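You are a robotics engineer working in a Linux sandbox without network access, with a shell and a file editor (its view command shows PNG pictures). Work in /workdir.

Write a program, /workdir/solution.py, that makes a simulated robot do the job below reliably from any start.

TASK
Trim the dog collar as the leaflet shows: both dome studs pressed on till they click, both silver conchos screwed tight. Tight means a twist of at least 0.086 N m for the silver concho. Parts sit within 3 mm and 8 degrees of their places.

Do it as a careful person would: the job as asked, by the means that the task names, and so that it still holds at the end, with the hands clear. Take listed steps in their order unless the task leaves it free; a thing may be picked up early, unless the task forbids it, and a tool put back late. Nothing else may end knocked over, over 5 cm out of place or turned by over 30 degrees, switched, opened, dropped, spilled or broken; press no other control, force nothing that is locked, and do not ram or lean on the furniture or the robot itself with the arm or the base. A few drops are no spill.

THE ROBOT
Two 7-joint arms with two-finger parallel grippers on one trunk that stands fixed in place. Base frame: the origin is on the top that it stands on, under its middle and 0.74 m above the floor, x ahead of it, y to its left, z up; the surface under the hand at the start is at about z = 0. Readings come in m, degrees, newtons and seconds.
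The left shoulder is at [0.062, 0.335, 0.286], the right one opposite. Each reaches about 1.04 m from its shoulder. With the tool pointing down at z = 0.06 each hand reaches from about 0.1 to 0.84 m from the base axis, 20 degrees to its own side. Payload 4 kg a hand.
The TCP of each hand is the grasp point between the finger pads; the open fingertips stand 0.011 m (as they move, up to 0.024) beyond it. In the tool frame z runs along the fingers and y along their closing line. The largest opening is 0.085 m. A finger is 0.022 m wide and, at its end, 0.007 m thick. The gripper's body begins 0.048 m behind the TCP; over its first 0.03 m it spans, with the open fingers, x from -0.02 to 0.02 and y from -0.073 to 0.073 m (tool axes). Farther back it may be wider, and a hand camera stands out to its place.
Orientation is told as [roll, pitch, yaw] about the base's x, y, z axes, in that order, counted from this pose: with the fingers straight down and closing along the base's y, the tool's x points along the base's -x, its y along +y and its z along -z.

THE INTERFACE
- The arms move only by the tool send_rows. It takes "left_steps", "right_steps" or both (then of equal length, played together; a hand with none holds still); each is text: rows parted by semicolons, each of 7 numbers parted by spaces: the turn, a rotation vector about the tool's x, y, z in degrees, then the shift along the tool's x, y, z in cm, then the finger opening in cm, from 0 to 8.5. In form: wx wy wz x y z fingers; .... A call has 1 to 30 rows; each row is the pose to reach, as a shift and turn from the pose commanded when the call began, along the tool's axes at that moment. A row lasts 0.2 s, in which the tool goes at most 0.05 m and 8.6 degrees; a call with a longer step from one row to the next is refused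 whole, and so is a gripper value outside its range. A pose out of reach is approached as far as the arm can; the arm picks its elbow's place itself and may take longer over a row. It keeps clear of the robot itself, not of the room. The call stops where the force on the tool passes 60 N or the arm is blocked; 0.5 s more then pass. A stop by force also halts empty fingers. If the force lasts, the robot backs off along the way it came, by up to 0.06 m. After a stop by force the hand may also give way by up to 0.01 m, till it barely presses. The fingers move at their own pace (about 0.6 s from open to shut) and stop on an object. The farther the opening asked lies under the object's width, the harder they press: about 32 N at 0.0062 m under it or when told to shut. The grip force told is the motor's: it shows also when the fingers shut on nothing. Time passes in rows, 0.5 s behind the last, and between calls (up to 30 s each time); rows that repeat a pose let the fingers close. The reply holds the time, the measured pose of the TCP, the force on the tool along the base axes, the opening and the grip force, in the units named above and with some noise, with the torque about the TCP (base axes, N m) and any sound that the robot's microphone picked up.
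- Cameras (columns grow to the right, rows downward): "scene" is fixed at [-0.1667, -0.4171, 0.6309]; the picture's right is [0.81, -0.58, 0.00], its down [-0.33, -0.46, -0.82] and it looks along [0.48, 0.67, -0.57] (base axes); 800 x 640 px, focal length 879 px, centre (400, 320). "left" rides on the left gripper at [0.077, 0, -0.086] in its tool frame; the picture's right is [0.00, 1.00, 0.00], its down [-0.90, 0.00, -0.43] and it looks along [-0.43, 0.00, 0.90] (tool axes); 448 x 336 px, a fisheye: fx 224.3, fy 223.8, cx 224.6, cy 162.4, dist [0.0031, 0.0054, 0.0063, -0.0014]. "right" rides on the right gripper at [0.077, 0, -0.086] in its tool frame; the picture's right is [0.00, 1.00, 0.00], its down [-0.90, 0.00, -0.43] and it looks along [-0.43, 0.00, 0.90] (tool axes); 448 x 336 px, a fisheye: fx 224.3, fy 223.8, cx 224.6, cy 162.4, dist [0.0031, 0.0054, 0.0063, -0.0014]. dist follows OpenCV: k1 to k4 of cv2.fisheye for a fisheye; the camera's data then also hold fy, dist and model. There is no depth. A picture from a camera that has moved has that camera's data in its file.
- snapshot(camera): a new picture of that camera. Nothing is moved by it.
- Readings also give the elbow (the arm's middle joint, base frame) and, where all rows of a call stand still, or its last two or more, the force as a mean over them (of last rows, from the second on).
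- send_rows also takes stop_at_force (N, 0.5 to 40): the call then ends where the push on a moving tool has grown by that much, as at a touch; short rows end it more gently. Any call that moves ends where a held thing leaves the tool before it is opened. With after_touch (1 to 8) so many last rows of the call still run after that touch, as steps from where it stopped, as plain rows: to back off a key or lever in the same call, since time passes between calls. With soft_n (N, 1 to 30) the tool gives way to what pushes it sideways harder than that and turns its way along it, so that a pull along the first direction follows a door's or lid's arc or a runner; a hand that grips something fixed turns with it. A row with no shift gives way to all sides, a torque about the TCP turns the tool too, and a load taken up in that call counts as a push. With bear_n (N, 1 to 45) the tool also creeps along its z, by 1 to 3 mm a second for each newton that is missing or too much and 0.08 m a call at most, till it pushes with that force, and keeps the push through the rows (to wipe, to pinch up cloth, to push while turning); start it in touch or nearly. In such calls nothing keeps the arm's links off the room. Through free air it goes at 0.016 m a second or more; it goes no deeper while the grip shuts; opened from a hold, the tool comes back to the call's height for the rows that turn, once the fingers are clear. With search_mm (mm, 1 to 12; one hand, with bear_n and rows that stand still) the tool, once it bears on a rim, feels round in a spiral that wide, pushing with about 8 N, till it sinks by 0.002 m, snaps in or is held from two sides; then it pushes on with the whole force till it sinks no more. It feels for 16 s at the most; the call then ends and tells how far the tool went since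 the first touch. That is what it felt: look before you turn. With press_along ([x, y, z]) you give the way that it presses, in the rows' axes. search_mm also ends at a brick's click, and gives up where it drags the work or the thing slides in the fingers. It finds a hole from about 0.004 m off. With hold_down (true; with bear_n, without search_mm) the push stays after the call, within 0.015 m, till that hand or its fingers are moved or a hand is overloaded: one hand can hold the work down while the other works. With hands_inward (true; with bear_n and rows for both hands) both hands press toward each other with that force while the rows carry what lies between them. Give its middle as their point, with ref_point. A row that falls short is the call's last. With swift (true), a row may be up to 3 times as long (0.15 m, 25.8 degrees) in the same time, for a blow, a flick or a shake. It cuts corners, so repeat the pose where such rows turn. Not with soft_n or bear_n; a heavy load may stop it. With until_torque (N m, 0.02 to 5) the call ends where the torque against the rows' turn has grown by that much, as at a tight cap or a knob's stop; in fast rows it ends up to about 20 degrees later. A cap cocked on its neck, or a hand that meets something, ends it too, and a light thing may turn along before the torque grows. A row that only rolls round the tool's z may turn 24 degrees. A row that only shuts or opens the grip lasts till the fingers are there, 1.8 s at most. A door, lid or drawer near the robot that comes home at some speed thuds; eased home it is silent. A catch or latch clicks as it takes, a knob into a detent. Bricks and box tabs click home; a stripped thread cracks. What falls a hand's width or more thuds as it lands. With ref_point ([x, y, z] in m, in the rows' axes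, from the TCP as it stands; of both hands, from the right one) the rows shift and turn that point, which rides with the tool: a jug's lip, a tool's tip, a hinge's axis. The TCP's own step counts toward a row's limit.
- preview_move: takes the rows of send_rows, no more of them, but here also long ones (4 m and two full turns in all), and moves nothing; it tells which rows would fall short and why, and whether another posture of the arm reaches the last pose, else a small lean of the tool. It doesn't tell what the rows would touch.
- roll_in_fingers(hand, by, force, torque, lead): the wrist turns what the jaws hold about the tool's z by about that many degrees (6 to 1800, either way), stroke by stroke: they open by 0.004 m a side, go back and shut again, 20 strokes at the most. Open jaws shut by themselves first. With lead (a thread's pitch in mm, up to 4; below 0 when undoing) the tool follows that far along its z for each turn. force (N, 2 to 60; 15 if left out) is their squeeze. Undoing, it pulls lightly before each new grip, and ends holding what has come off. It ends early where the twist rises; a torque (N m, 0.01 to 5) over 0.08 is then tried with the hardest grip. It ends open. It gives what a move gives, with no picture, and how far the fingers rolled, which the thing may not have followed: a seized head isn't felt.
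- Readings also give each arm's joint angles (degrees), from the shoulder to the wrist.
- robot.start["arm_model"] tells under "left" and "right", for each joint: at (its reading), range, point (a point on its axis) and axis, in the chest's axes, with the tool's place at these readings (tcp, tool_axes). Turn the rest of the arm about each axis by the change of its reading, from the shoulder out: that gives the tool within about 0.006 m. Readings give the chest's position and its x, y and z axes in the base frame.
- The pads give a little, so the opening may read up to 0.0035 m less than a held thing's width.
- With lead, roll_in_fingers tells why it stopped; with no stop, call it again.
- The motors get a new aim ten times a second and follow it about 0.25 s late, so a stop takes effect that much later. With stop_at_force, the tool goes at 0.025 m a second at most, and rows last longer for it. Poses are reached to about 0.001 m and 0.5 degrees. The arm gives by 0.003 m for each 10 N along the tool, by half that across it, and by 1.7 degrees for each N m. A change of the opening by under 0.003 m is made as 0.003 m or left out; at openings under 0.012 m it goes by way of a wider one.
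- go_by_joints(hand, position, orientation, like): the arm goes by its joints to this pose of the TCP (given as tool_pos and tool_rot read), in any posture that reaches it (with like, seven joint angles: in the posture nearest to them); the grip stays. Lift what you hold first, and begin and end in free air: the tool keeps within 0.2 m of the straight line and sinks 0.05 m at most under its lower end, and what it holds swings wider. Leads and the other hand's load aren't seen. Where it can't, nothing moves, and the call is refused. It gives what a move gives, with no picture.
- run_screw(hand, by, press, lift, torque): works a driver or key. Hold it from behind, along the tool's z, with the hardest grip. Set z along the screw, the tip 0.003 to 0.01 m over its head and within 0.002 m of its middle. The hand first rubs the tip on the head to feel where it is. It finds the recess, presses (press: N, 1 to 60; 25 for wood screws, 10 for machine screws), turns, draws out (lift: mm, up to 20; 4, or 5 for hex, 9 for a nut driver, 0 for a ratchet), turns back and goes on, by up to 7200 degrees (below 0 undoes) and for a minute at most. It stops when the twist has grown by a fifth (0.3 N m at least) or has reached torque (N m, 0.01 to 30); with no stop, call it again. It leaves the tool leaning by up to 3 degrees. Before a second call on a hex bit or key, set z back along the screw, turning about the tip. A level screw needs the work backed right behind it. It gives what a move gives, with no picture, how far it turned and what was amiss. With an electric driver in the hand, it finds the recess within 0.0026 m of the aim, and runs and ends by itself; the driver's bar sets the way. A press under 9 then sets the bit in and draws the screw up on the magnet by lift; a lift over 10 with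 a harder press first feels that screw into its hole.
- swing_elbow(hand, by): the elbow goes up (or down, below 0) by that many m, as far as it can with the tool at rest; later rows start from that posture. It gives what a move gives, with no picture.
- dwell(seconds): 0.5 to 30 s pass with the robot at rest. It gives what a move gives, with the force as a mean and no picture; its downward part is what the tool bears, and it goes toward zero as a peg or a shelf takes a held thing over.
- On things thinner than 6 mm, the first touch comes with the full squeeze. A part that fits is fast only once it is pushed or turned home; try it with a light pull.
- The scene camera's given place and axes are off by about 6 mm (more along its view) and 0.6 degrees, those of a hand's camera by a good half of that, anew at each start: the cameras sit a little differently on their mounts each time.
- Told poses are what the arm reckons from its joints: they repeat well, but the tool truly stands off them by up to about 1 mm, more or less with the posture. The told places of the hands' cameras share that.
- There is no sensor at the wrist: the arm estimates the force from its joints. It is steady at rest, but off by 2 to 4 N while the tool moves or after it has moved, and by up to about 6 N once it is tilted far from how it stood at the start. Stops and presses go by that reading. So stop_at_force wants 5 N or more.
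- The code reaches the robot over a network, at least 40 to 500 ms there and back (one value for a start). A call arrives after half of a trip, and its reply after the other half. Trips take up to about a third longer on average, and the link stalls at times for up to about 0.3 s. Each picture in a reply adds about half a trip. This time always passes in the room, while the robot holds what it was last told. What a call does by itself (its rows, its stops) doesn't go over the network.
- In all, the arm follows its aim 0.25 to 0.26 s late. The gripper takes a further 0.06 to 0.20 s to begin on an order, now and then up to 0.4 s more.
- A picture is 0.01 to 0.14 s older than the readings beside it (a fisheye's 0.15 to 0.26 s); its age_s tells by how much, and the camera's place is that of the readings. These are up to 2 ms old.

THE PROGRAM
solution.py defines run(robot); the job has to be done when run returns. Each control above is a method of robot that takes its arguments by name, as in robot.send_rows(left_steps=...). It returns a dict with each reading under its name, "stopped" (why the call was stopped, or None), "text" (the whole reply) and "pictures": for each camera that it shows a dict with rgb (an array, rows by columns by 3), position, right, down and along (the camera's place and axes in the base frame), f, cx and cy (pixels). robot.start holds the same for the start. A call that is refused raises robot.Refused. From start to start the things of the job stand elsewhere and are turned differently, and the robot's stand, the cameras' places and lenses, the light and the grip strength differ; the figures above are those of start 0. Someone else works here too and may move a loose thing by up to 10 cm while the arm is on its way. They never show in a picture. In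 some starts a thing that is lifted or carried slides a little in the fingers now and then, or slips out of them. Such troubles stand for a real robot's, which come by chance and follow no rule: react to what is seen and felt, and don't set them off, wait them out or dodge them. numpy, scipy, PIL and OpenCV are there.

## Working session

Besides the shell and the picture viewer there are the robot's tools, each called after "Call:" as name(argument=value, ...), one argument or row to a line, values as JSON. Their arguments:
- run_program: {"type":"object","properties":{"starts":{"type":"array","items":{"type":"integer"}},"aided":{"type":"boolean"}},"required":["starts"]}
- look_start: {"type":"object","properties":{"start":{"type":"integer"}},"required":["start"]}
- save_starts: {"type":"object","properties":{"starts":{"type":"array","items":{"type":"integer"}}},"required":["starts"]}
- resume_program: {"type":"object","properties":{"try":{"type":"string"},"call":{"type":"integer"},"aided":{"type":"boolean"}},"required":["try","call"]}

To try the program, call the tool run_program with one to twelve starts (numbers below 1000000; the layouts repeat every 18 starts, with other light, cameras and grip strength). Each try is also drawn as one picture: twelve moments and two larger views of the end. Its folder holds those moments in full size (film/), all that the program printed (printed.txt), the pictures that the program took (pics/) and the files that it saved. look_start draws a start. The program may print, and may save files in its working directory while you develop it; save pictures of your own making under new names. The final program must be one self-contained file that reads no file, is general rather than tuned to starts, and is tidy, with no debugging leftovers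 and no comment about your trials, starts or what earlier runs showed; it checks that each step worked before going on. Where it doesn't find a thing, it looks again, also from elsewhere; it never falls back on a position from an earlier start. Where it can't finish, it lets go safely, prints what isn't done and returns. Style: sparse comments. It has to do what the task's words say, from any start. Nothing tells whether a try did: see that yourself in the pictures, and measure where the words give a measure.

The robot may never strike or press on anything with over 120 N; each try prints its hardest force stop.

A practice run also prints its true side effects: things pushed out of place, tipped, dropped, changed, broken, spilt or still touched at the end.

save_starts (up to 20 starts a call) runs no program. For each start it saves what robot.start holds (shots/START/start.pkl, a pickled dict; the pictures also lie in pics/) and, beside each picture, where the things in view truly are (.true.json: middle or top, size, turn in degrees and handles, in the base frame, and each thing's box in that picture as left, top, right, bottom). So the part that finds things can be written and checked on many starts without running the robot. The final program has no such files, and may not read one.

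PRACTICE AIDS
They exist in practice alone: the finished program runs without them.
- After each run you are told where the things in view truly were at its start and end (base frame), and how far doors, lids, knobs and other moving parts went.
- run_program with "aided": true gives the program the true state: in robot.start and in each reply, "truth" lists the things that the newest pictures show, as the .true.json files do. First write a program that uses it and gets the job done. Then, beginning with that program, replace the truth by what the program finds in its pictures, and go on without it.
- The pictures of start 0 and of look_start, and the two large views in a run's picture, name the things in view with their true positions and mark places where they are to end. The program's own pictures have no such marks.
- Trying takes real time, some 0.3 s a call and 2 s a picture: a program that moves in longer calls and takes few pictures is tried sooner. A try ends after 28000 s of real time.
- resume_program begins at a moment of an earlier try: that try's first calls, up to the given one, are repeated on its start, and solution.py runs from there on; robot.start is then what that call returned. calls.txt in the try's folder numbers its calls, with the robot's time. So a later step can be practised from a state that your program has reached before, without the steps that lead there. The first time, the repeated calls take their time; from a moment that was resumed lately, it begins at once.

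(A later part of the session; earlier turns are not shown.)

View /workdir/dev/a.png

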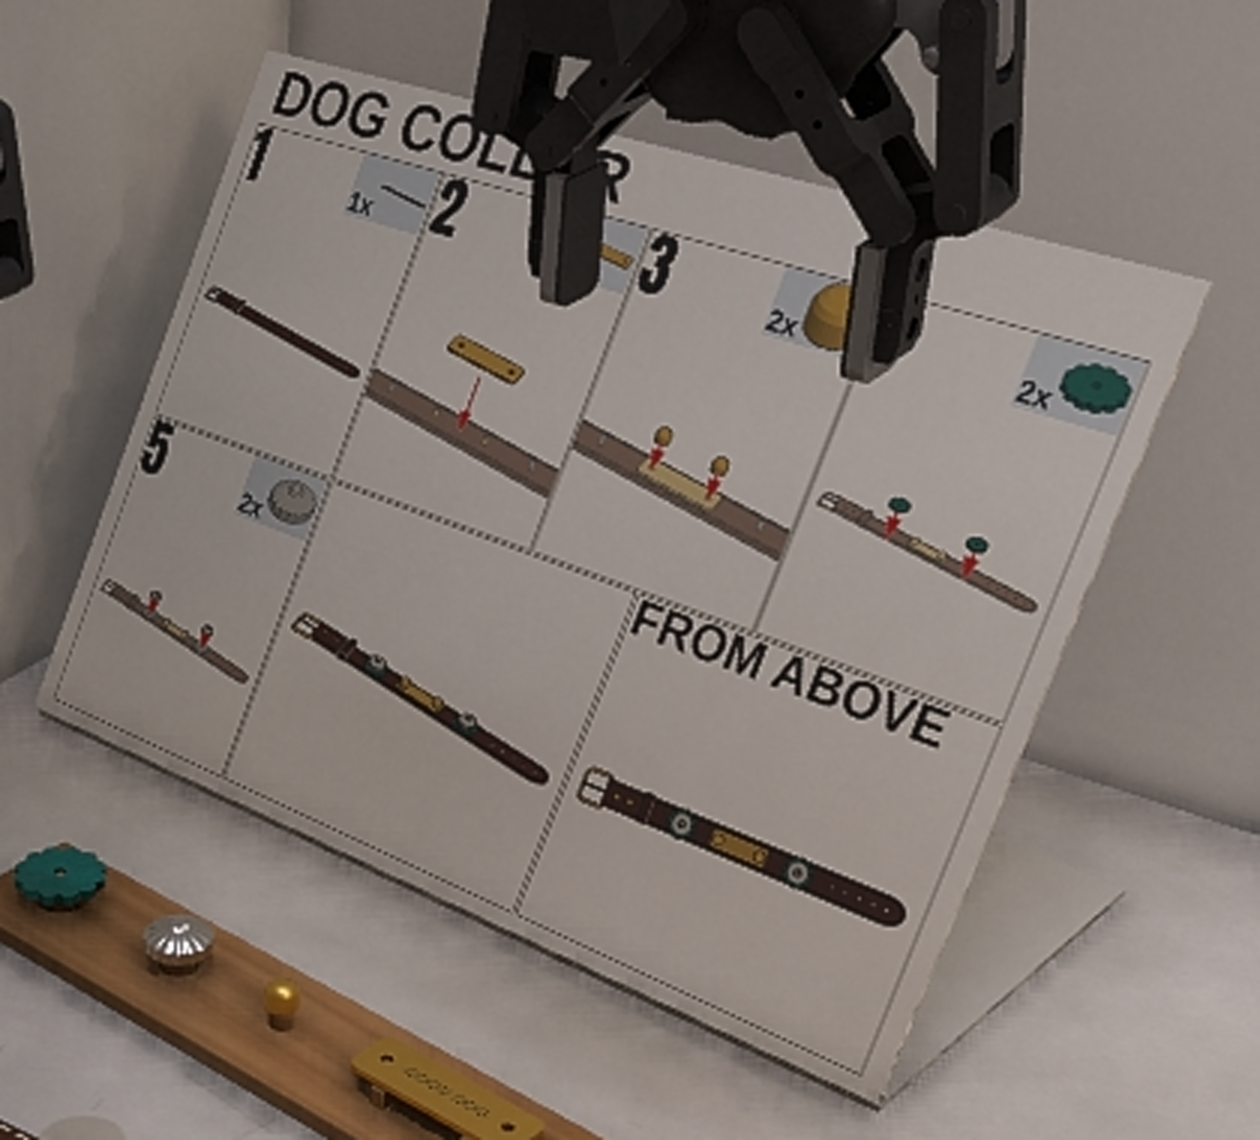

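View /workdir/dev/b.png

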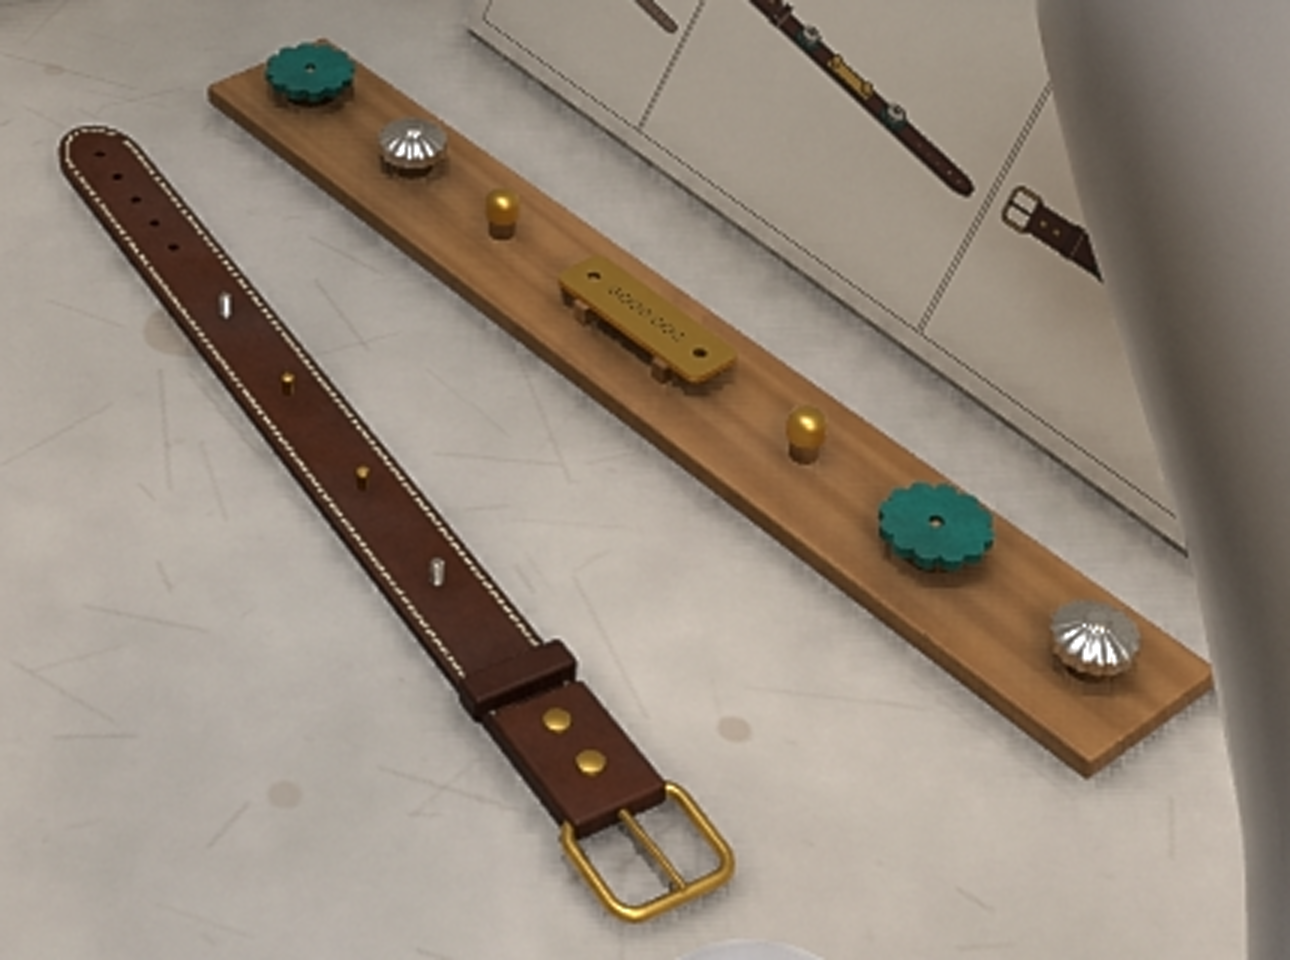

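```bash
cd /workdir; cat > dev/kin.py <<'E'
import pickle,json,numpy as np
from scipy.spatial.transform import Rotation as Ro
R0=np.diag([-1.,1,-1])
class Kin:
    def __init__(s,st,h):
        m=st['arm_model'][h]
        s.at=np.radians(m['at']); s.lim=np.radians(m['range'])
        C=np.array(st['chest axes']).T; c=np.array(st['chest position'])
        s.P=np.array(m['point'])@C.T+c; s.A=np.array(m['axis'])@C.T
        s.A/=np.linalg.norm(s.A,axis=1)[:,None]
        s.tcp=C@np.array(m['tcp'])+c; s.R=C@np.array(m['tool_axes']).T
    def fk(s,q):
        R=np.eye(3);t=np.zeros(3);P=[];A=[]
        for i in range(7):
            p=R@s.P[i]+t;a=R@s.A[i];P.append(p);A.append(a)
            Q=Ro.from_rotvec(a*(q[i]-s.at[i])).as_matrix()
            R=Q@R;t=Q@(t-p)+p
        return R@s.tcp+t,R@s.R,np.array(P),np.array(A)
if __name__=='__main__':
    st=pickle.load(open('shots/0/start.pkl','rb'))
    for h in('left','right'):
        k=Kin(st,h)
        for j4 in (2,20,40,130,140,145):
            q=np.radians([0,0,0,j4,0,0,0]);p,R,P,A=k.fk(q);print(h,j4,np.linalg.norm(P[5]-P[1]).round(3),np.linalg.norm(p-P[5]).round(3))
        print(k.fk(np.zeros(7)))
    for s in range(18):
        t=json.load(open(f'shots/{s}/pics/000_right.true.json'))['things']
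        o=[]
        for x in t:
            c=np.array(x['centre'][:2])
            if x['name']=='dog collar':
                u=np.array([np.cos(np.radians(x['yaw'])),np.sin(np.radians(x['yaw']))])
                if u[1]<0:u=-u
                for d in(-.2,-.075,0,.075,.2): o.append((f'c{d}',c+d*u))
            elif x['name'].split()[-1] in('plate','rosette','concho','stud'): o.append((x['name'].split()[-1][:2],c))
        o=o[:5]+sorted(o[5:],key=lambda a:a[1][1])
        print(s,' '.join(f"{n}:{np.linalg.norm(c-[.06,.33]):.2f}/{np.linalg.norm(c-[.06,-.33]):.2f}" for n,c in o))
E
python3 dev/kin.py
```

```text
left 2 0.735 0.31
left 20 0.724 0.31
left 40 0.692 0.31
left 130 0.325 0.31
left 140 0.271 0.31
left 145 0.243 0.31
(array([0.05970685, 0.32861659, 1.33042643]), array([[-1.00000162e+00,  2.90522002e-04, -1.05827808e-04],
       [-2.90239466e-04, -1.00000066e+00, -2.82115636e-05],
       [-1.05615839e-04, -2.66408423e-05,  1.00000099e+00]]), array([[0.059768  , 0.330024  , 0.1575    ],
       [0.05972907, 0.33543588, 0.2858    ],
       [0.05984411, 0.34175162, 0.49623574],
       [0.05976577, 0.3353738 , 0.70654983],
       [0.05967069, 0.3290342 , 0.91499562],
       [0.05971832, 0.32883123, 1.02092601],
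       [0.05972303, 0.328649  , 1.1884263 ]]), array([[ 0.00000000e+00,  0.00000000e+00, -1.00000000e+00],
       [-3.76093460e-04,  9.99999929e-01,  0.00000000e+00],
       [ 7.97421664e-05, -1.68207845e-05,  9.99999997e-01],
       [-4.87995544e-04,  9.99999881e-01,  2.07614883e-05],
       [ 1.36083462e-05, -5.07544211e-05,  9.99999999e-01],
       [-4.01401440e-04,  9.99999916e-01,  8.86854296e-05],
       [-1.05827702e-04, -2.82115354e-05,  9.99999994e-01]]))
right 2 0.735 0.31
right 20 0.724 0.31
right 40 0.692 0.31
right 130 0.325 0.31
right 140 0.271 0.31
right 145 0.243 0.31
(array([ 0.06005074, -0.32857313,  1.33037184]), array([[-1.00000064e+00,  2.88075090e-04,  2.49641674e-05],
       [-2.88073925e-04, -1.00000136e+00,  3.64361588e-05],
       [ 2.62946611e-05,  3.64287987e-05,  1.00000072e+00]]), array([[ 0.060032  , -0.329976  ,  0.1575    ],
       [ 0.0600579 , -0.33535739,  0.2858    ],
       [ 0.06003288, -0.34171786,  0.49616779],
       [ 0.06007891, -0.33533797,  0.70655456],
       [ 0.06007674, -0.32900427,  0.91498182],
       [ 0.06005139, -0.3287559 ,  1.02087171],
       [ 0.06004723, -0.32860791,  1.1883717 ]]), array([[ 0.00000000e+00,  0.00000000e+00,  1.00000000e+00],
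       [-3.29965843e-04,  9.99999946e-01,  0.00000000e+00],
       [-8.42254102e-05,  7.72210915e-06, -9.99999996e-01],
       [-2.24091411e-04,  9.99999975e-01, -5.30982851e-06],
       [ 1.57588376e-05,  2.25149891e-05, -1.00000000e+00],
       [-2.65865044e-04,  9.99999964e-01, -3.83896084e-05],
       [-2.49641494e-05, -3.64361325e-05, -9.99999999e-01]]))
0 c-0.2:0.39/0.35 c-0.075:0.27/0.46 c0:0.20/0.52 c0.075:0.14/0.59 c0.2:0.11/0.71 co:0.56/0.38 ro:0.51/0.42 st:0.47/0.46 pl:0.42/0.51 st:0.37/0.58 co:0.35/0.62 ro:0.33/0.68
1 c-0.2:0.23/0.48 c-0.075:0.14/0.61 c0:0.12/0.68 c0.075:0.15/0.75 c0.2:0.24/0.88 co:0.31/0.47 ro:0.26/0.52 st:0.23/0.58 pl:0.20/0.65 st:0.20/0.72 co:0.22/0.78 ro:0.25/0.84
2 c-0.2:0.36/0.36 c-0.075:0.25/0.47 c0:0.19/0.55 c0.075:0.14/0.62 c0.2:0.14/0.74 co:0.51/0.32 ro:0.46/0.37 st:0.41/0.41 pl:0.35/0.48 st:0.30/0.54 co:0.27/0.59 ro:0.25/0.65
3 c-0.2:0.51/0.27 c-0.075:0.39/0.36 c0:0.32/0.43 c0.075:0.25/0.49 c0.2:0.16/0.61 co:0.52/0.47 ro:0.47/0.51 st:0.43/0.54 pl:0.39/0.60 st:0.35/0.66 co:0.33/0.70 ro:0.33/0.76
4 c-0.2:0.44/0.34 c-0.075:0.32/0.43 c0:0.25/0.49 c0.075:0.19/0.56 c0.2:0.11/0.67 co:0.60/0.40 ro:0.54/0.43 st:0.50/0.46 pl:0.45/0.51 st:0.40/0.57 co:0.37/0.61 ro:0.34/0.66
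5 c-0.2:0.44/0.31 c-0.075:0.33/0.43 c0:0.28/0.50 c0.075:0.24/0.57 c0.2:0.22/0.69 co:0.54/0.38 ro:0.49/0.42 st:0.45/0.46 pl:0.40/0.52 st:0.35/0.58 co:0.33/0.63 ro:0.32/0.69
6 c-0.2:0.47/0.34 c-0.075:0.36/0.43 c0:0.29/0.49 c0.075:0.23/0.55 c0.2:0.16/0.66 co:0.57/0.40 ro:0.52/0.44 st:0.48/0.48 pl:0.43/0.53 st:0.39/0.59 co:0.37/0.64 ro:0.35/0.69
7 c-0.2:0.47/0.31 c-0.075:0.35/0.41 c0:0.29/0.47 c0.075:0.22/0.54 c0.2:0.15/0.65 co:0.45/0.41 ro:0.41/0.46 st:0.37/0.51 pl:0.33/0.58 st:0.30/0.65 co:0.29/0.69 ro:0.30/0.76
8 c-0.2:0.51/0.35 c-0.075:0.39/0.39 c0:0.31/0.42 c0.075:0.24/0.47 c0.2:0.11/0.56 co:0.57/0.40 ro:0.52/0.44 st:0.48/0.48 pl:0.43/0.53 st:0.39/0.59 co:0.37/0.64 ro:0.35/0.69
9 c-0.2:0.48/0.19 c-0.075:0.38/0.31 c0:0.32/0.39 c0.075:0.27/0.46 c0.2:0.23/0.59 co:0.55/0.38 ro:0.50/0.42 st:0.46/0.46 pl:0.40/0.52 st:0.36/0.58 co:0.34/0.63 ro:0.33/0.68
10 c-0.2:0.50/0.32 c-0.075:0.38/0.40 c0:0.30/0.45 c0.075:0.23/0.51 c0.2:0.13/0.62 co:0.46/0.45 ro:0.42/0.50 st:0.38/0.54 pl:0.35/0.61 st:0.32/0.68 co:0.32/0.72 ro:0.32/0.78
11 c-0.2:0.49/0.28 c-0.075:0.40/0.39 c0:0.35/0.46 c0.075:0.31/0.53 c0.2:0.27/0.65 co:0.59/0.40 ro:0.54/0.43 st:0.50/0.46 pl:0.44/0.52 st:0.40/0.58 co:0.38/0.62 ro:0.36/0.68
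12 c-0.2:0.46/0.29 c-0.075:0.34/0.38 c0:0.27/0.45 c0.075:0.20/0.51 c0.2:0.10/0.63 co:0.49/0.36 ro:0.44/0.41 st:0.40/0.45 pl:0.35/0.52 st:0.31/0.59 co:0.29/0.63 ro:0.28/0.69
13 c-0.2:0.46/0.32 c-0.075:0.37/0.43 c0:0.32/0.50 c0.075:0.28/0.57 c0.2:0.26/0.69 co:0.56/0.42 ro:0.52/0.46 st:0.48/0.49 pl:0.43/0.55 st:0.39/0.61 co:0.37/0.65 ro:0.35/0.70
14 c-0.2:0.56/0.30 c-0.075:0.45/0.37 c0:0.38/0.42 c0.075:0.32/0.48 c0.2:0.23/0.59 co:0.57/0.42 ro:0.52/0.46 st:0.48/0.49 pl:0.42/0.55 st:0.38/0.60 co:0.36/0.65 ro:0.34/0.70
15 c-0.2:0.39/0.39 c-0.075:0.29/0.50 c0:0.24/0.57 c0.075:0.21/0.64 c0.2:0.21/0.76 co:0.51/0.37 ro:0.47/0.42 st:0.43/0.46 pl:0.39/0.53 st:0.36/0.60 co:0.34/0.65 ro:0.34/0.71
16 c-0.2:0.22/0.56 c-0.075:0.16/0.67 c0:0.16/0.74 c0.075:0.19/0.81 c0.2:0.29/0.93 co:0.40/0.50 ro:0.36/0.55 st:0.33/0.60 pl:0.30/0.66 st:0.29/0.73 co:0.29/0.78 ro:0.31/0.84
17 c-0.2:0.44/0.27 c-0.075:0.34/0.40 c0:0.30/0.47 c0.075:0.26/0.54 c0.2:0.24/0.67 co:0.59/0.36 ro:0.54/0.39 st:0.49/0.43 pl:0.44/0.48 st:0.39/0.55 co:0.37/0.59 ro:0.35/0.65
```

Call:
look_start(
  start=19,
)

```text
time_s: 0.0
left_tool_pos: [0.44, 0.4709, 0.2834]
left_tool_rot: [0.0, 0.0, 0.1]
left_force: [0.0, 0.0, 0.0]
left_torque: [0.0, 0.0, 0.0]
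left_gripper_width: 0.0853
left_grip_force: 0.1
left_joint angles: [21.0, 20.0, 57.1, 95.2, -17.4, 74.4, -140.8]
left_elbow: [0.2021, 0.2848, 0.68]
right_tool_pos: [0.3728, 0.0504, 0.2865]
right_tool_rot: [0.0, 0.0, 0.0]
right_force: [0.0, 0.0, 0.0]
right_torque: [0.0, 0.0, 0.0]
right_gripper_width: 0.0853
right_grip_force: 0.1
right_joint angles: [50.5, 26.1, 0.1, 76.3, -0.1, 77.6, 129.6]
right_elbow: [0.182, -0.1899, 0.6639]
chest position: [-0.0001, -0.0002, 0.2856]
chest axes: [[1.0, 0.0, 0.0], [0.0, 1.0, 0.0], [0.0, 0.0, 1.0]]
pictures: runs/002_start19/pics/000_scene.png, runs/002_start19/pics/000_right.png, runs/002_start19/pics/000_left.png
```

View /workdir/runs/002_start19/pics/000_scene.png

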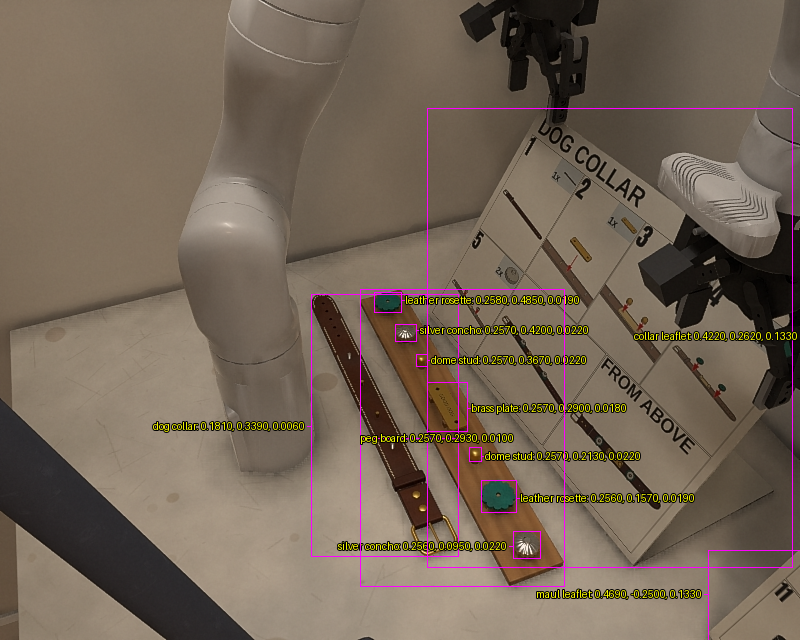

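```bash
cd /workdir; cat > dev/lib0.py <<'E'
import numpy as np, cv2, pickle
from scipy.spatial.transform import Rotation as Ro
R0=np.diag([-1.,1,-1])
def rot(rpy): return Ro.from_euler('xyz',rpy,degrees=True).as_matrix()@R0
def rpy(R): return Ro.from_matrix(R@R0).as_euler('xyz',degrees=True)
class B:
    def __init__(s,robot):
        s.r=robot; s.last=robot.start; s.log=[]; s.grip={h:min(8.5,s.last[h+'_gripper_width']*100) for h in('left','right')}
        s.cmd={h:s.pose(h) for h in('left','right')}
    def pose(s,h): return np.array(s.last[h+'_tool_pos']),rot(s.last[h+'_tool_rot'])
    def note(s,rep,h,tag=''):
        s.last=rep
        print(tag,'t',rep['time_s'],rep[h+'_tool_pos'],rep[h+'_tool_rot'],'F',rep[h+'_force'],'T',rep[h+'_torque'],'w',rep[h+'_gripper_width'],rep[h+'_grip_force'],'J',rep[h+'_joint angles'],'stop',rep['stopped'],list(rep.get('pictures',{})))
        for l in rep['text'].split('\n'):
            if not l.startswith(('left_','right_','chest','time_s')): print('    |',l)
        return rep
    def move(s,h,p=None,R=None,g=None,step=0.04,turn=8,hold=0,tag='move',**kw):
        p0,Ra=s.cmd[h]
        p=p0 if p is None else np.array(p,float); R=Ra if R is None else R
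        if g is not None: s.grip[h]=g
        d=Ra.T@(p-p0); w=Ro.from_matrix(Ra.T@R).as_rotvec(degrees=True)
        n=int(max(1,np.ceil(np.linalg.norm(d)/step),np.ceil(np.linalg.norm(w)/turn)))
        if n+hold>30:
            k=(30-hold)/n*0.99
            s.move(h,p0+k*(p-p0),Ra@Ro.from_rotvec(k*w,degrees=True).as_matrix(),None,step,turn,0,tag,**kw)
            return s.move(h,p,R,None,step,turn,hold,tag,**kw)
        fr=[(i+1)/n for i in range(n)]+[1]*hold
        rows='; '.join(' '.join(f'{v:.4f}' for v in [*(w*f),*(d*f*100),s.grip[h]]) for f in fr)
        rep=s.r.send_rows(**{h+'_steps':rows},**kw)
        s.note(rep,h,tag)
        s.cmd[h]=(p,R) if rep['stopped'] is None and 'bear_n' not in kw else s.pose(h)
        return rep
    def snap(s,c,tag=''):
        rep=s.r.snapshot(camera=c); s.last=rep
        s.log.append((tag,c,{k:v for k,v in rep.items()}))
        return rep['pictures'][c]
    def save(s): pickle.dump(s.log,open('log.pkl','wb'))
E
cat dev/lib0.py > solution.py; cat >> solution.py <<'E'
def run(robot):
    b=B(robot); T=robot.start['truth']
    print(type(T), T if not isinstance(T,list) else T[0])
    h='right'
    b.move(h,[0.40,0.05,0.25],rot([0,0,0]))
    b.move(h,[0.45,0.02,0.16],rot([0,-30,0]),hold=2); b.snap(h,'leaf')
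    b.move(h,[0.47,-0.02,0.10],rot([0,-30,0]),hold=2); b.snap(h,'leaf')
    b.move(h,[0.40,0.05,0.15],rot([0,0,0]),hold=2); b.snap(h,'board')
    b.move(h,[0.412,0.088,0.06],rot([0,0,0]),hold=2); b.snap(h,'plate')
    b.move(h,[0.412,0.088,0.04],rot([0,0,0]),hold=2); b.snap(h,'plate')
    b.move(h,[0.416,-0.045,0.05],rot([0,0,0]),hold=2); b.snap(h,'ros')
    b.move(h,[0.293,0.111,0.12],rot([0,0,0]),hold=2); b.snap(h,'col')
    b.move(h,[0.293,0.111,0.04],rot([0,0,0]),hold=2); b.snap(h,'col')
    b.move(h,g=0,hold=5); b.snap(h,'col')
    b.move(h,[0.293,0.111,0.08],rot([0,0,0]),hold=2)
    b.move(h,[0.293,0.111,0.08],rot([0,0,-90]),hold=2); b.snap(h,'col')
    b.move(h,[0.293,0.111,0.08],rot([0,0,0]),hold=2)
    b.move(h,[0.293,0.111,0.08],rot([0,0,80]),hold=2); b.snap(h,'col')
    b.move(h,[0.293,0.111,0.08],rot([0,0,0]),hold=2)
    b.move(h,[0.40,0.04,0.06],rot([0,-40,0]),hold=2); b.snap(h,'side')
    b.move(h,[0.28,0.111,0.04],rot([0,-35,0]),hold=2); b.snap(h,'side')
    b.move(h,[0.293,0.111,0.2],rot([0,0,0]),hold=2)
    b.save()
E
```

```text
(no output)
```

Call:
run_program(
  starts=[13],
  aided=true,
)

```text
start 13: the program ran to its end; ended at 45 s after 31 calls; force stops 0; side effects: none; picture: runs/003_start13/film.png
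truly, at the start (base frame, m): dog collar middle [0.293, 0.111, 0.006], turned 82.0 degrees; brass plate middle [0.412, 0.088, 0.018], turned -88.0 degrees; leather rosette middle [0.406, 0.283, 0.019], turned -88.0 degrees; leather rosette middle [0.416, -0.045, 0.019], turned -88.0 degrees; silver concho middle [0.408, 0.218, 0.022], turned 92.0 degrees; dome stud middle [0.41, 0.165, 0.022], turned 92.0 degrees; silver concho middle [0.418, -0.107, 0.022], turned 92.0 degrees; dome stud middle [0.415, 0.011, 0.022], turned 92.0 degrees; collar leaflet middle [0.584, 0.081, 0.133], turned -91.0 degrees; peg board middle [0.412, 0.09, 0.01], turned -88.0 degrees; maul head middle [0.42, -0.295, 0.031], turned -90.0 degrees; leather ring middle [0.33, -0.24, 0.006], turned -90.0 degrees; leather ring middle [0.26, -0.24, 0.006], turned -90.0 degrees; leather ring middle [0.33, -0.31, 0.006], turned -90.0 degrees; leather ring middle [0.26, -0.31, 0.006], turned -90.0 degrees
truly, at the end (base frame, m): dog collar middle [0.293, 0.111, 0.006], turned 82.0 degrees; brass plate middle [0.412, 0.088, 0.018], turned -88.0 degrees; leather rosette middle [0.406, 0.283, 0.019], turned -88.0 degrees; leather rosette middle [0.416, -0.045, 0.019], turned -88.0 degrees; silver concho middle [0.408, 0.218, 0.022], turned 92.0 degrees; dome stud middle [0.41, 0.165, 0.022], turned 92.0 degrees; silver concho middle [0.418, -0.107, 0.022], turned 92.0 degrees; dome stud middle [0.415, 0.011, 0.022], turned 92.0 degrees; peg board middle [0.412, 0.09, 0.01], turned -88.0 degrees; collar leaflet middle [0.584, 0.081, 0.133], turned -91.0 degrees; leather ring middle [0.26, -0.24, 0.006], turned -90.0 degrees; leather ring middle [0.33, -0.24, 0.006], turned -90.0 degrees
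 [49.9, 38.6, -19.7, 90.8, 15.4, 53.3, 105.2] stop None []
    | right joints allow a turn about the tool's z of: [340.0, -110.0]
move t 18.4 [0.2925, 0.1109, 0.0398] [-0.1, -0.1, 0.2] F [0.7, -0.9, 0.1] T [0.11, 0.0, 0.08] w 0.0853 0.1 J [51.3, 45.9, -17.6, 94.5, 18.9, 42.5, 102.3] stop None []
    | right joints allow a turn about the tool's z of: [340.0, -110.0]
move t 21.5 [0.2926, 0.111, 0.0401] [-0.1, -0.1, 0.2] F [0.7, -0.9, 0.1] T [0.11, 0.0, 0.09] w 0.0 27.2 J [51.2, 45.9, -17.6, 94.5, 18.9, 42.5, 102.3] stop None []
    | right joints allow a turn about the tool's z of: [340.0, -110.0]
move t 23.2 [0.2929, 0.1106, 0.0797] [-0.1, -0.1, 0.2] F [-1.0, -0.8, -0.7] T [0.12, -0.12, -0.06] w 0.0 27.4 J [50.1, 42.2, -19.4, 93.1, 17.7, 47.8, 103.4] stop None []
    | right joints allow a turn about the tool's z of: [340.0, -110.0]
move t 26.7 [0.2935, 0.1108, 0.0798] [0.2, -0.1, -90.0] F [0.1, -0.7, 0.7] T [0.23, -0.01, -0.01] w 0.0 27.9 J [66.0, 40.2, 6.1, 93.7, -5.1, 46.4, 32.3] stop None []
    | right joints allow a turn about the tool's z of: [250.0, -200.0]
move t 30.6 [0.2929, 0.1108, 0.0796] [0.1, -0.2, -0.1] F [0.6, 0.6, -0.5] T [0.06, 0.14, 0.01] w 0.0 27.4 J [50.5, 42.0, -18.8, 93.3, 17.3, 47.5, 103.3] stop None []
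    | right joints allow a turn about the tool's z of: [340.0, -110.0]
move t 34.0 [0.2925, 0.1107, 0.0795] [-0.1, 0.1, 79.9] F [1.0, 0.4, 0.7] T [0.06, 0.09, -0.02] w 0.0 27.6 J [38.7, 47.5, -39.9, 92.5, 36.1, 53.6, 168.4] stop None []
    | right joints allow a turn about the tool's z of: [360.0, -30.0]
move t 37.7 [0.293, 0.1107, 0.0799] [0.0, 0.0, 0.0] F [0.0, 1.1, -0.1] T [-0.13, 0.01, 0.02] w 0.0 27.1 J [49.2, 42.4, -20.8, 93.1, 18.8, 48.0, 102.3] stop None []
    | right joints allow a turn about the tool's z of: [340.0, -110.0]
move t 40.1 [0.3999, 0.0395, 0.06] [0.2, -40.0, -0.2] F [0.0, 0.0, -1.0] T [0.08, 0.02, 0.14] w 0.0 27.2 J [92.8, 47.4, 34.5, 117.7, 65.7, 14.0, 45.5] stop None []
    | right joints allow a turn about the tool's z of: [190.0, -140.0]
move t 42.4 [0.2795, 0.1105, 0.0397] [-0.3, -34.9, 0.1] F [-0.1, -0.9, -1.3] T [0.15, -0.09, 0.14] w 0.0 27.7 J [94.4, 47.0, 14.8, 107.7, 48.8, 32.8, 52.3] stop None []
    | right joints allow a turn about the tool's z of: [60.0, -140.0]
move t 44.9 [0.2928, 0.1108, 0.2005] [0.3, 0.0, 0.0] F [0.4, -1.1, -1.5] T [0.25, 0.02, -0.04] w 0.0 28.0 J [42.8, 34.6, -31.9, 84.4, 19.0, 66.1, 102.3] stop None []
    | right joints allow a turn about the tool's z of: [340.0, -110.0]
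```

```bash
cd /workdir; ls runs/003_start13 runs/003_start13/pics; head -c 2500 runs/003_start13/printed.txt; head -8 runs/003_start13/calls.txt; cat > dev/mont.py <<'E'
import sys,pickle,cv2,numpy as np
def mont(ims,nc,path):
    while len(ims)%nc: ims.append(np.zeros_like(ims[0]))
    cv2.imwrite(path,np.vstack([np.hstack(ims[i:i+nc]) for i in range(0,len(ims),nc)]))
if __name__=='__main__':
    L=pickle.load(open(sys.argv[1]+'/log.pkl','rb')); idx=eval(sys.argv[2]); sc=float(sys.argv[3]); nc=int(sys.argv[4])
    crop=eval(sys.argv[5]) if len(sys.argv)>5 else None
    ims=[]
    for i in idx:
        tag,c,rep=L[i]; im=rep['pictures'][c]['rgb'][:,:,::-1]
        if crop: im=im[crop[1]:crop[3],crop[0]:crop[2]]
        im=cv2.resize(im,None,fx=sc,fy=sc,interpolation=cv2.INTER_CUBIC)
        cv2.putText(im,f'{i} {tag}',(5,20),0,0.6,(0,255,255),2); ims.append(im)
    mont(ims,nc,'dev/a.png')
E
python3 dev/mont.py runs/003_start13 "[0,1,3,4]" 1.8 2; cp dev/a.png dev/b.png;  python3 dev/mont.py runs/003_start13 "range(5,13)" 1.15 3
```

```text
runs/003_start13:
calls.txt
film
film.png
log.pkl
pics
printed.txt
solution.py

runs/003_start13/pics:
000_left.json
000_left.png
000_right.json
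000_right.png
000_scene.json
000_scene.png
003_right.json
003_right.png
006_right.json
006_right.png
008_right.json
008_right.png
010_right.json
010_right.png
013_right.json
013_right.png
015_right.json
015_right.png
018_right.json
018_right.png
020_right.json
020_right.png
023_right.json
023_right.png
027_right.json
027_right.png
031_right.json
031_right.png
035_right.json
035_right.png
037_right.json
037_right.png
<class 'list'> {'name': 'dog collar', 'centre': [0.293, 0.111, 0.006], 'size': [0.425, 0.046, 0.014], 'yaw': 82.0, 'tilt': 0, 'foot_top_z': [-0.001, 0.013]}
move t 1.2 [0.399, 0.05, 0.2492] [-0.1, -0.1, -0.1] F [1.8, -2.3, 0.4] T [0.49, 0.16, 0.05] w 0.0853 0.2 J [35.1, 31.8, -22.4, 76.7, 12.3, 73.9, 122.1] stop None []
    | right joints allow a turn about the tool's z of: [350.0, -90.0]
move t 3.2 [0.4498, 0.0195, 0.16] [0.0, -30.0, 0.0] F [-0.9, -0.9, -0.5] T [0.17, -0.09, 0.14] w 0.0853 0.1 J [60.1, 28.8, 5.8, 107.3, 42.0, 33.4, 91.1] stop None []
    | right joints allow a turn about the tool's z of: [360.0, -100.0]
move t 5.2 [0.4699, -0.0203, 0.1] [0.0, -30.0, -0.1] F [-0.3, -0.3, 0.2] T [0.12, 0.13, 0.1] w 0.0853 0.1 J [60.2, 34.2, 13.8, 114.4, 51.6, 19.2, 82.5] stop None []
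    | right joints allow a turn about the tool's z of: [360.0, -110.0]
move t 7.6 [0.4001, 0.0496, 0.15] [-0.1, -0.1, 0.2] F [1.4, -2.0, 0.0] T [0.34, 0.24, -0.04] w 0.0853 0.1 J [35.3, 37.6, -21.3, 86.4, 15.2, 58.9, 119.8] stop None []
    | right joints allow a turn about the tool's z of: [350.0, -90.0]
move t 9.7 [0.4118, 0.0876, 0.0598] [-0.1, -0.1, 0.2] F [1.1, -3.6, 0.3] T [0.55, 0.06, 0.03] w 0.0853 0.0 J [39.8, 48.6, -17.9, 83.1, 17.5, 51.1, 117.1] stop None []
    | right joints allow a turn about the tool's z of: [350.0, -90.0]
move t 11.4 [0.4118, 0.0882, 0.0396] [-0.1, -0.1, 0.2] F [1.7, -0.2, -1.0] T [0.03, 0.16, 0.08] w 0.0853 0.0 J [40.0, 50.4, -17.5, 83.7, 18.2, 48.7, 116.6] stop None []
    | right joints allow a turn about the tool's z of: [350.0, -90.0]
move t 13.7 [0.4152, -0.0454, 0.0496] [-0.1, -0.1, 0.2] F [-0.3, 0.5, -0.1] T [-0.07, 0.0, 0.0] w 0.0853 0.1 J [26.6, 41.2, -18.2, 103.4, 19.5, 38.5, 124.2] stop None []
    | right joints allow a turn about the tool's z of: [360.0, -90.0]
move t 16.4 [0.2926, 0.111, 0.1196] [-0.1, -0.1, 0.2] F [-0.5, -0.5, 0.1] T [0.27, 0.0, 0.11] w 0.0853 0.0 J [49.9, 38.6, -19.7, 90.8, 15.4, 53.3, 105.2] stop None []
    | right joints allow a turn about the tool's z of: [340.0, -110.0]
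move t 18.4 [0.2925, 0.1109, 0.0398] [-0.1, -0.1, 0.2] F [0.7, -0.9, 0.1] T [0.11, 0.0, 0.08] w 0.0853 0.1 J [51.3, 45.9, -17.6, 94.5, 18.9, 42.5, 102.3] stop None []
    | right joints allow a turn about the tool's z of: [340.0, -110.0]
move t 21.5 [0.2926, 0.111, 0.0401] [-0.1, -0.1, 0.2] F [0.7, -0.9, 0.1] T [0.11, 0.0, 0.09] w 0.0 27.2 J [51.2, 45.9, -17.6, 94.5, 18.9, 42.5, 102.3] stop None []
    | right joints allow a turn about the t1 1.2 s send_rows
2 3.2 s send_rows
3 3.5 s snapshot
4 5.2 s send_rows
5 5.4 s snapshot
6 7.6 s send_rows
7 7.8 s snapshot
8 9.7 s send_rows
```

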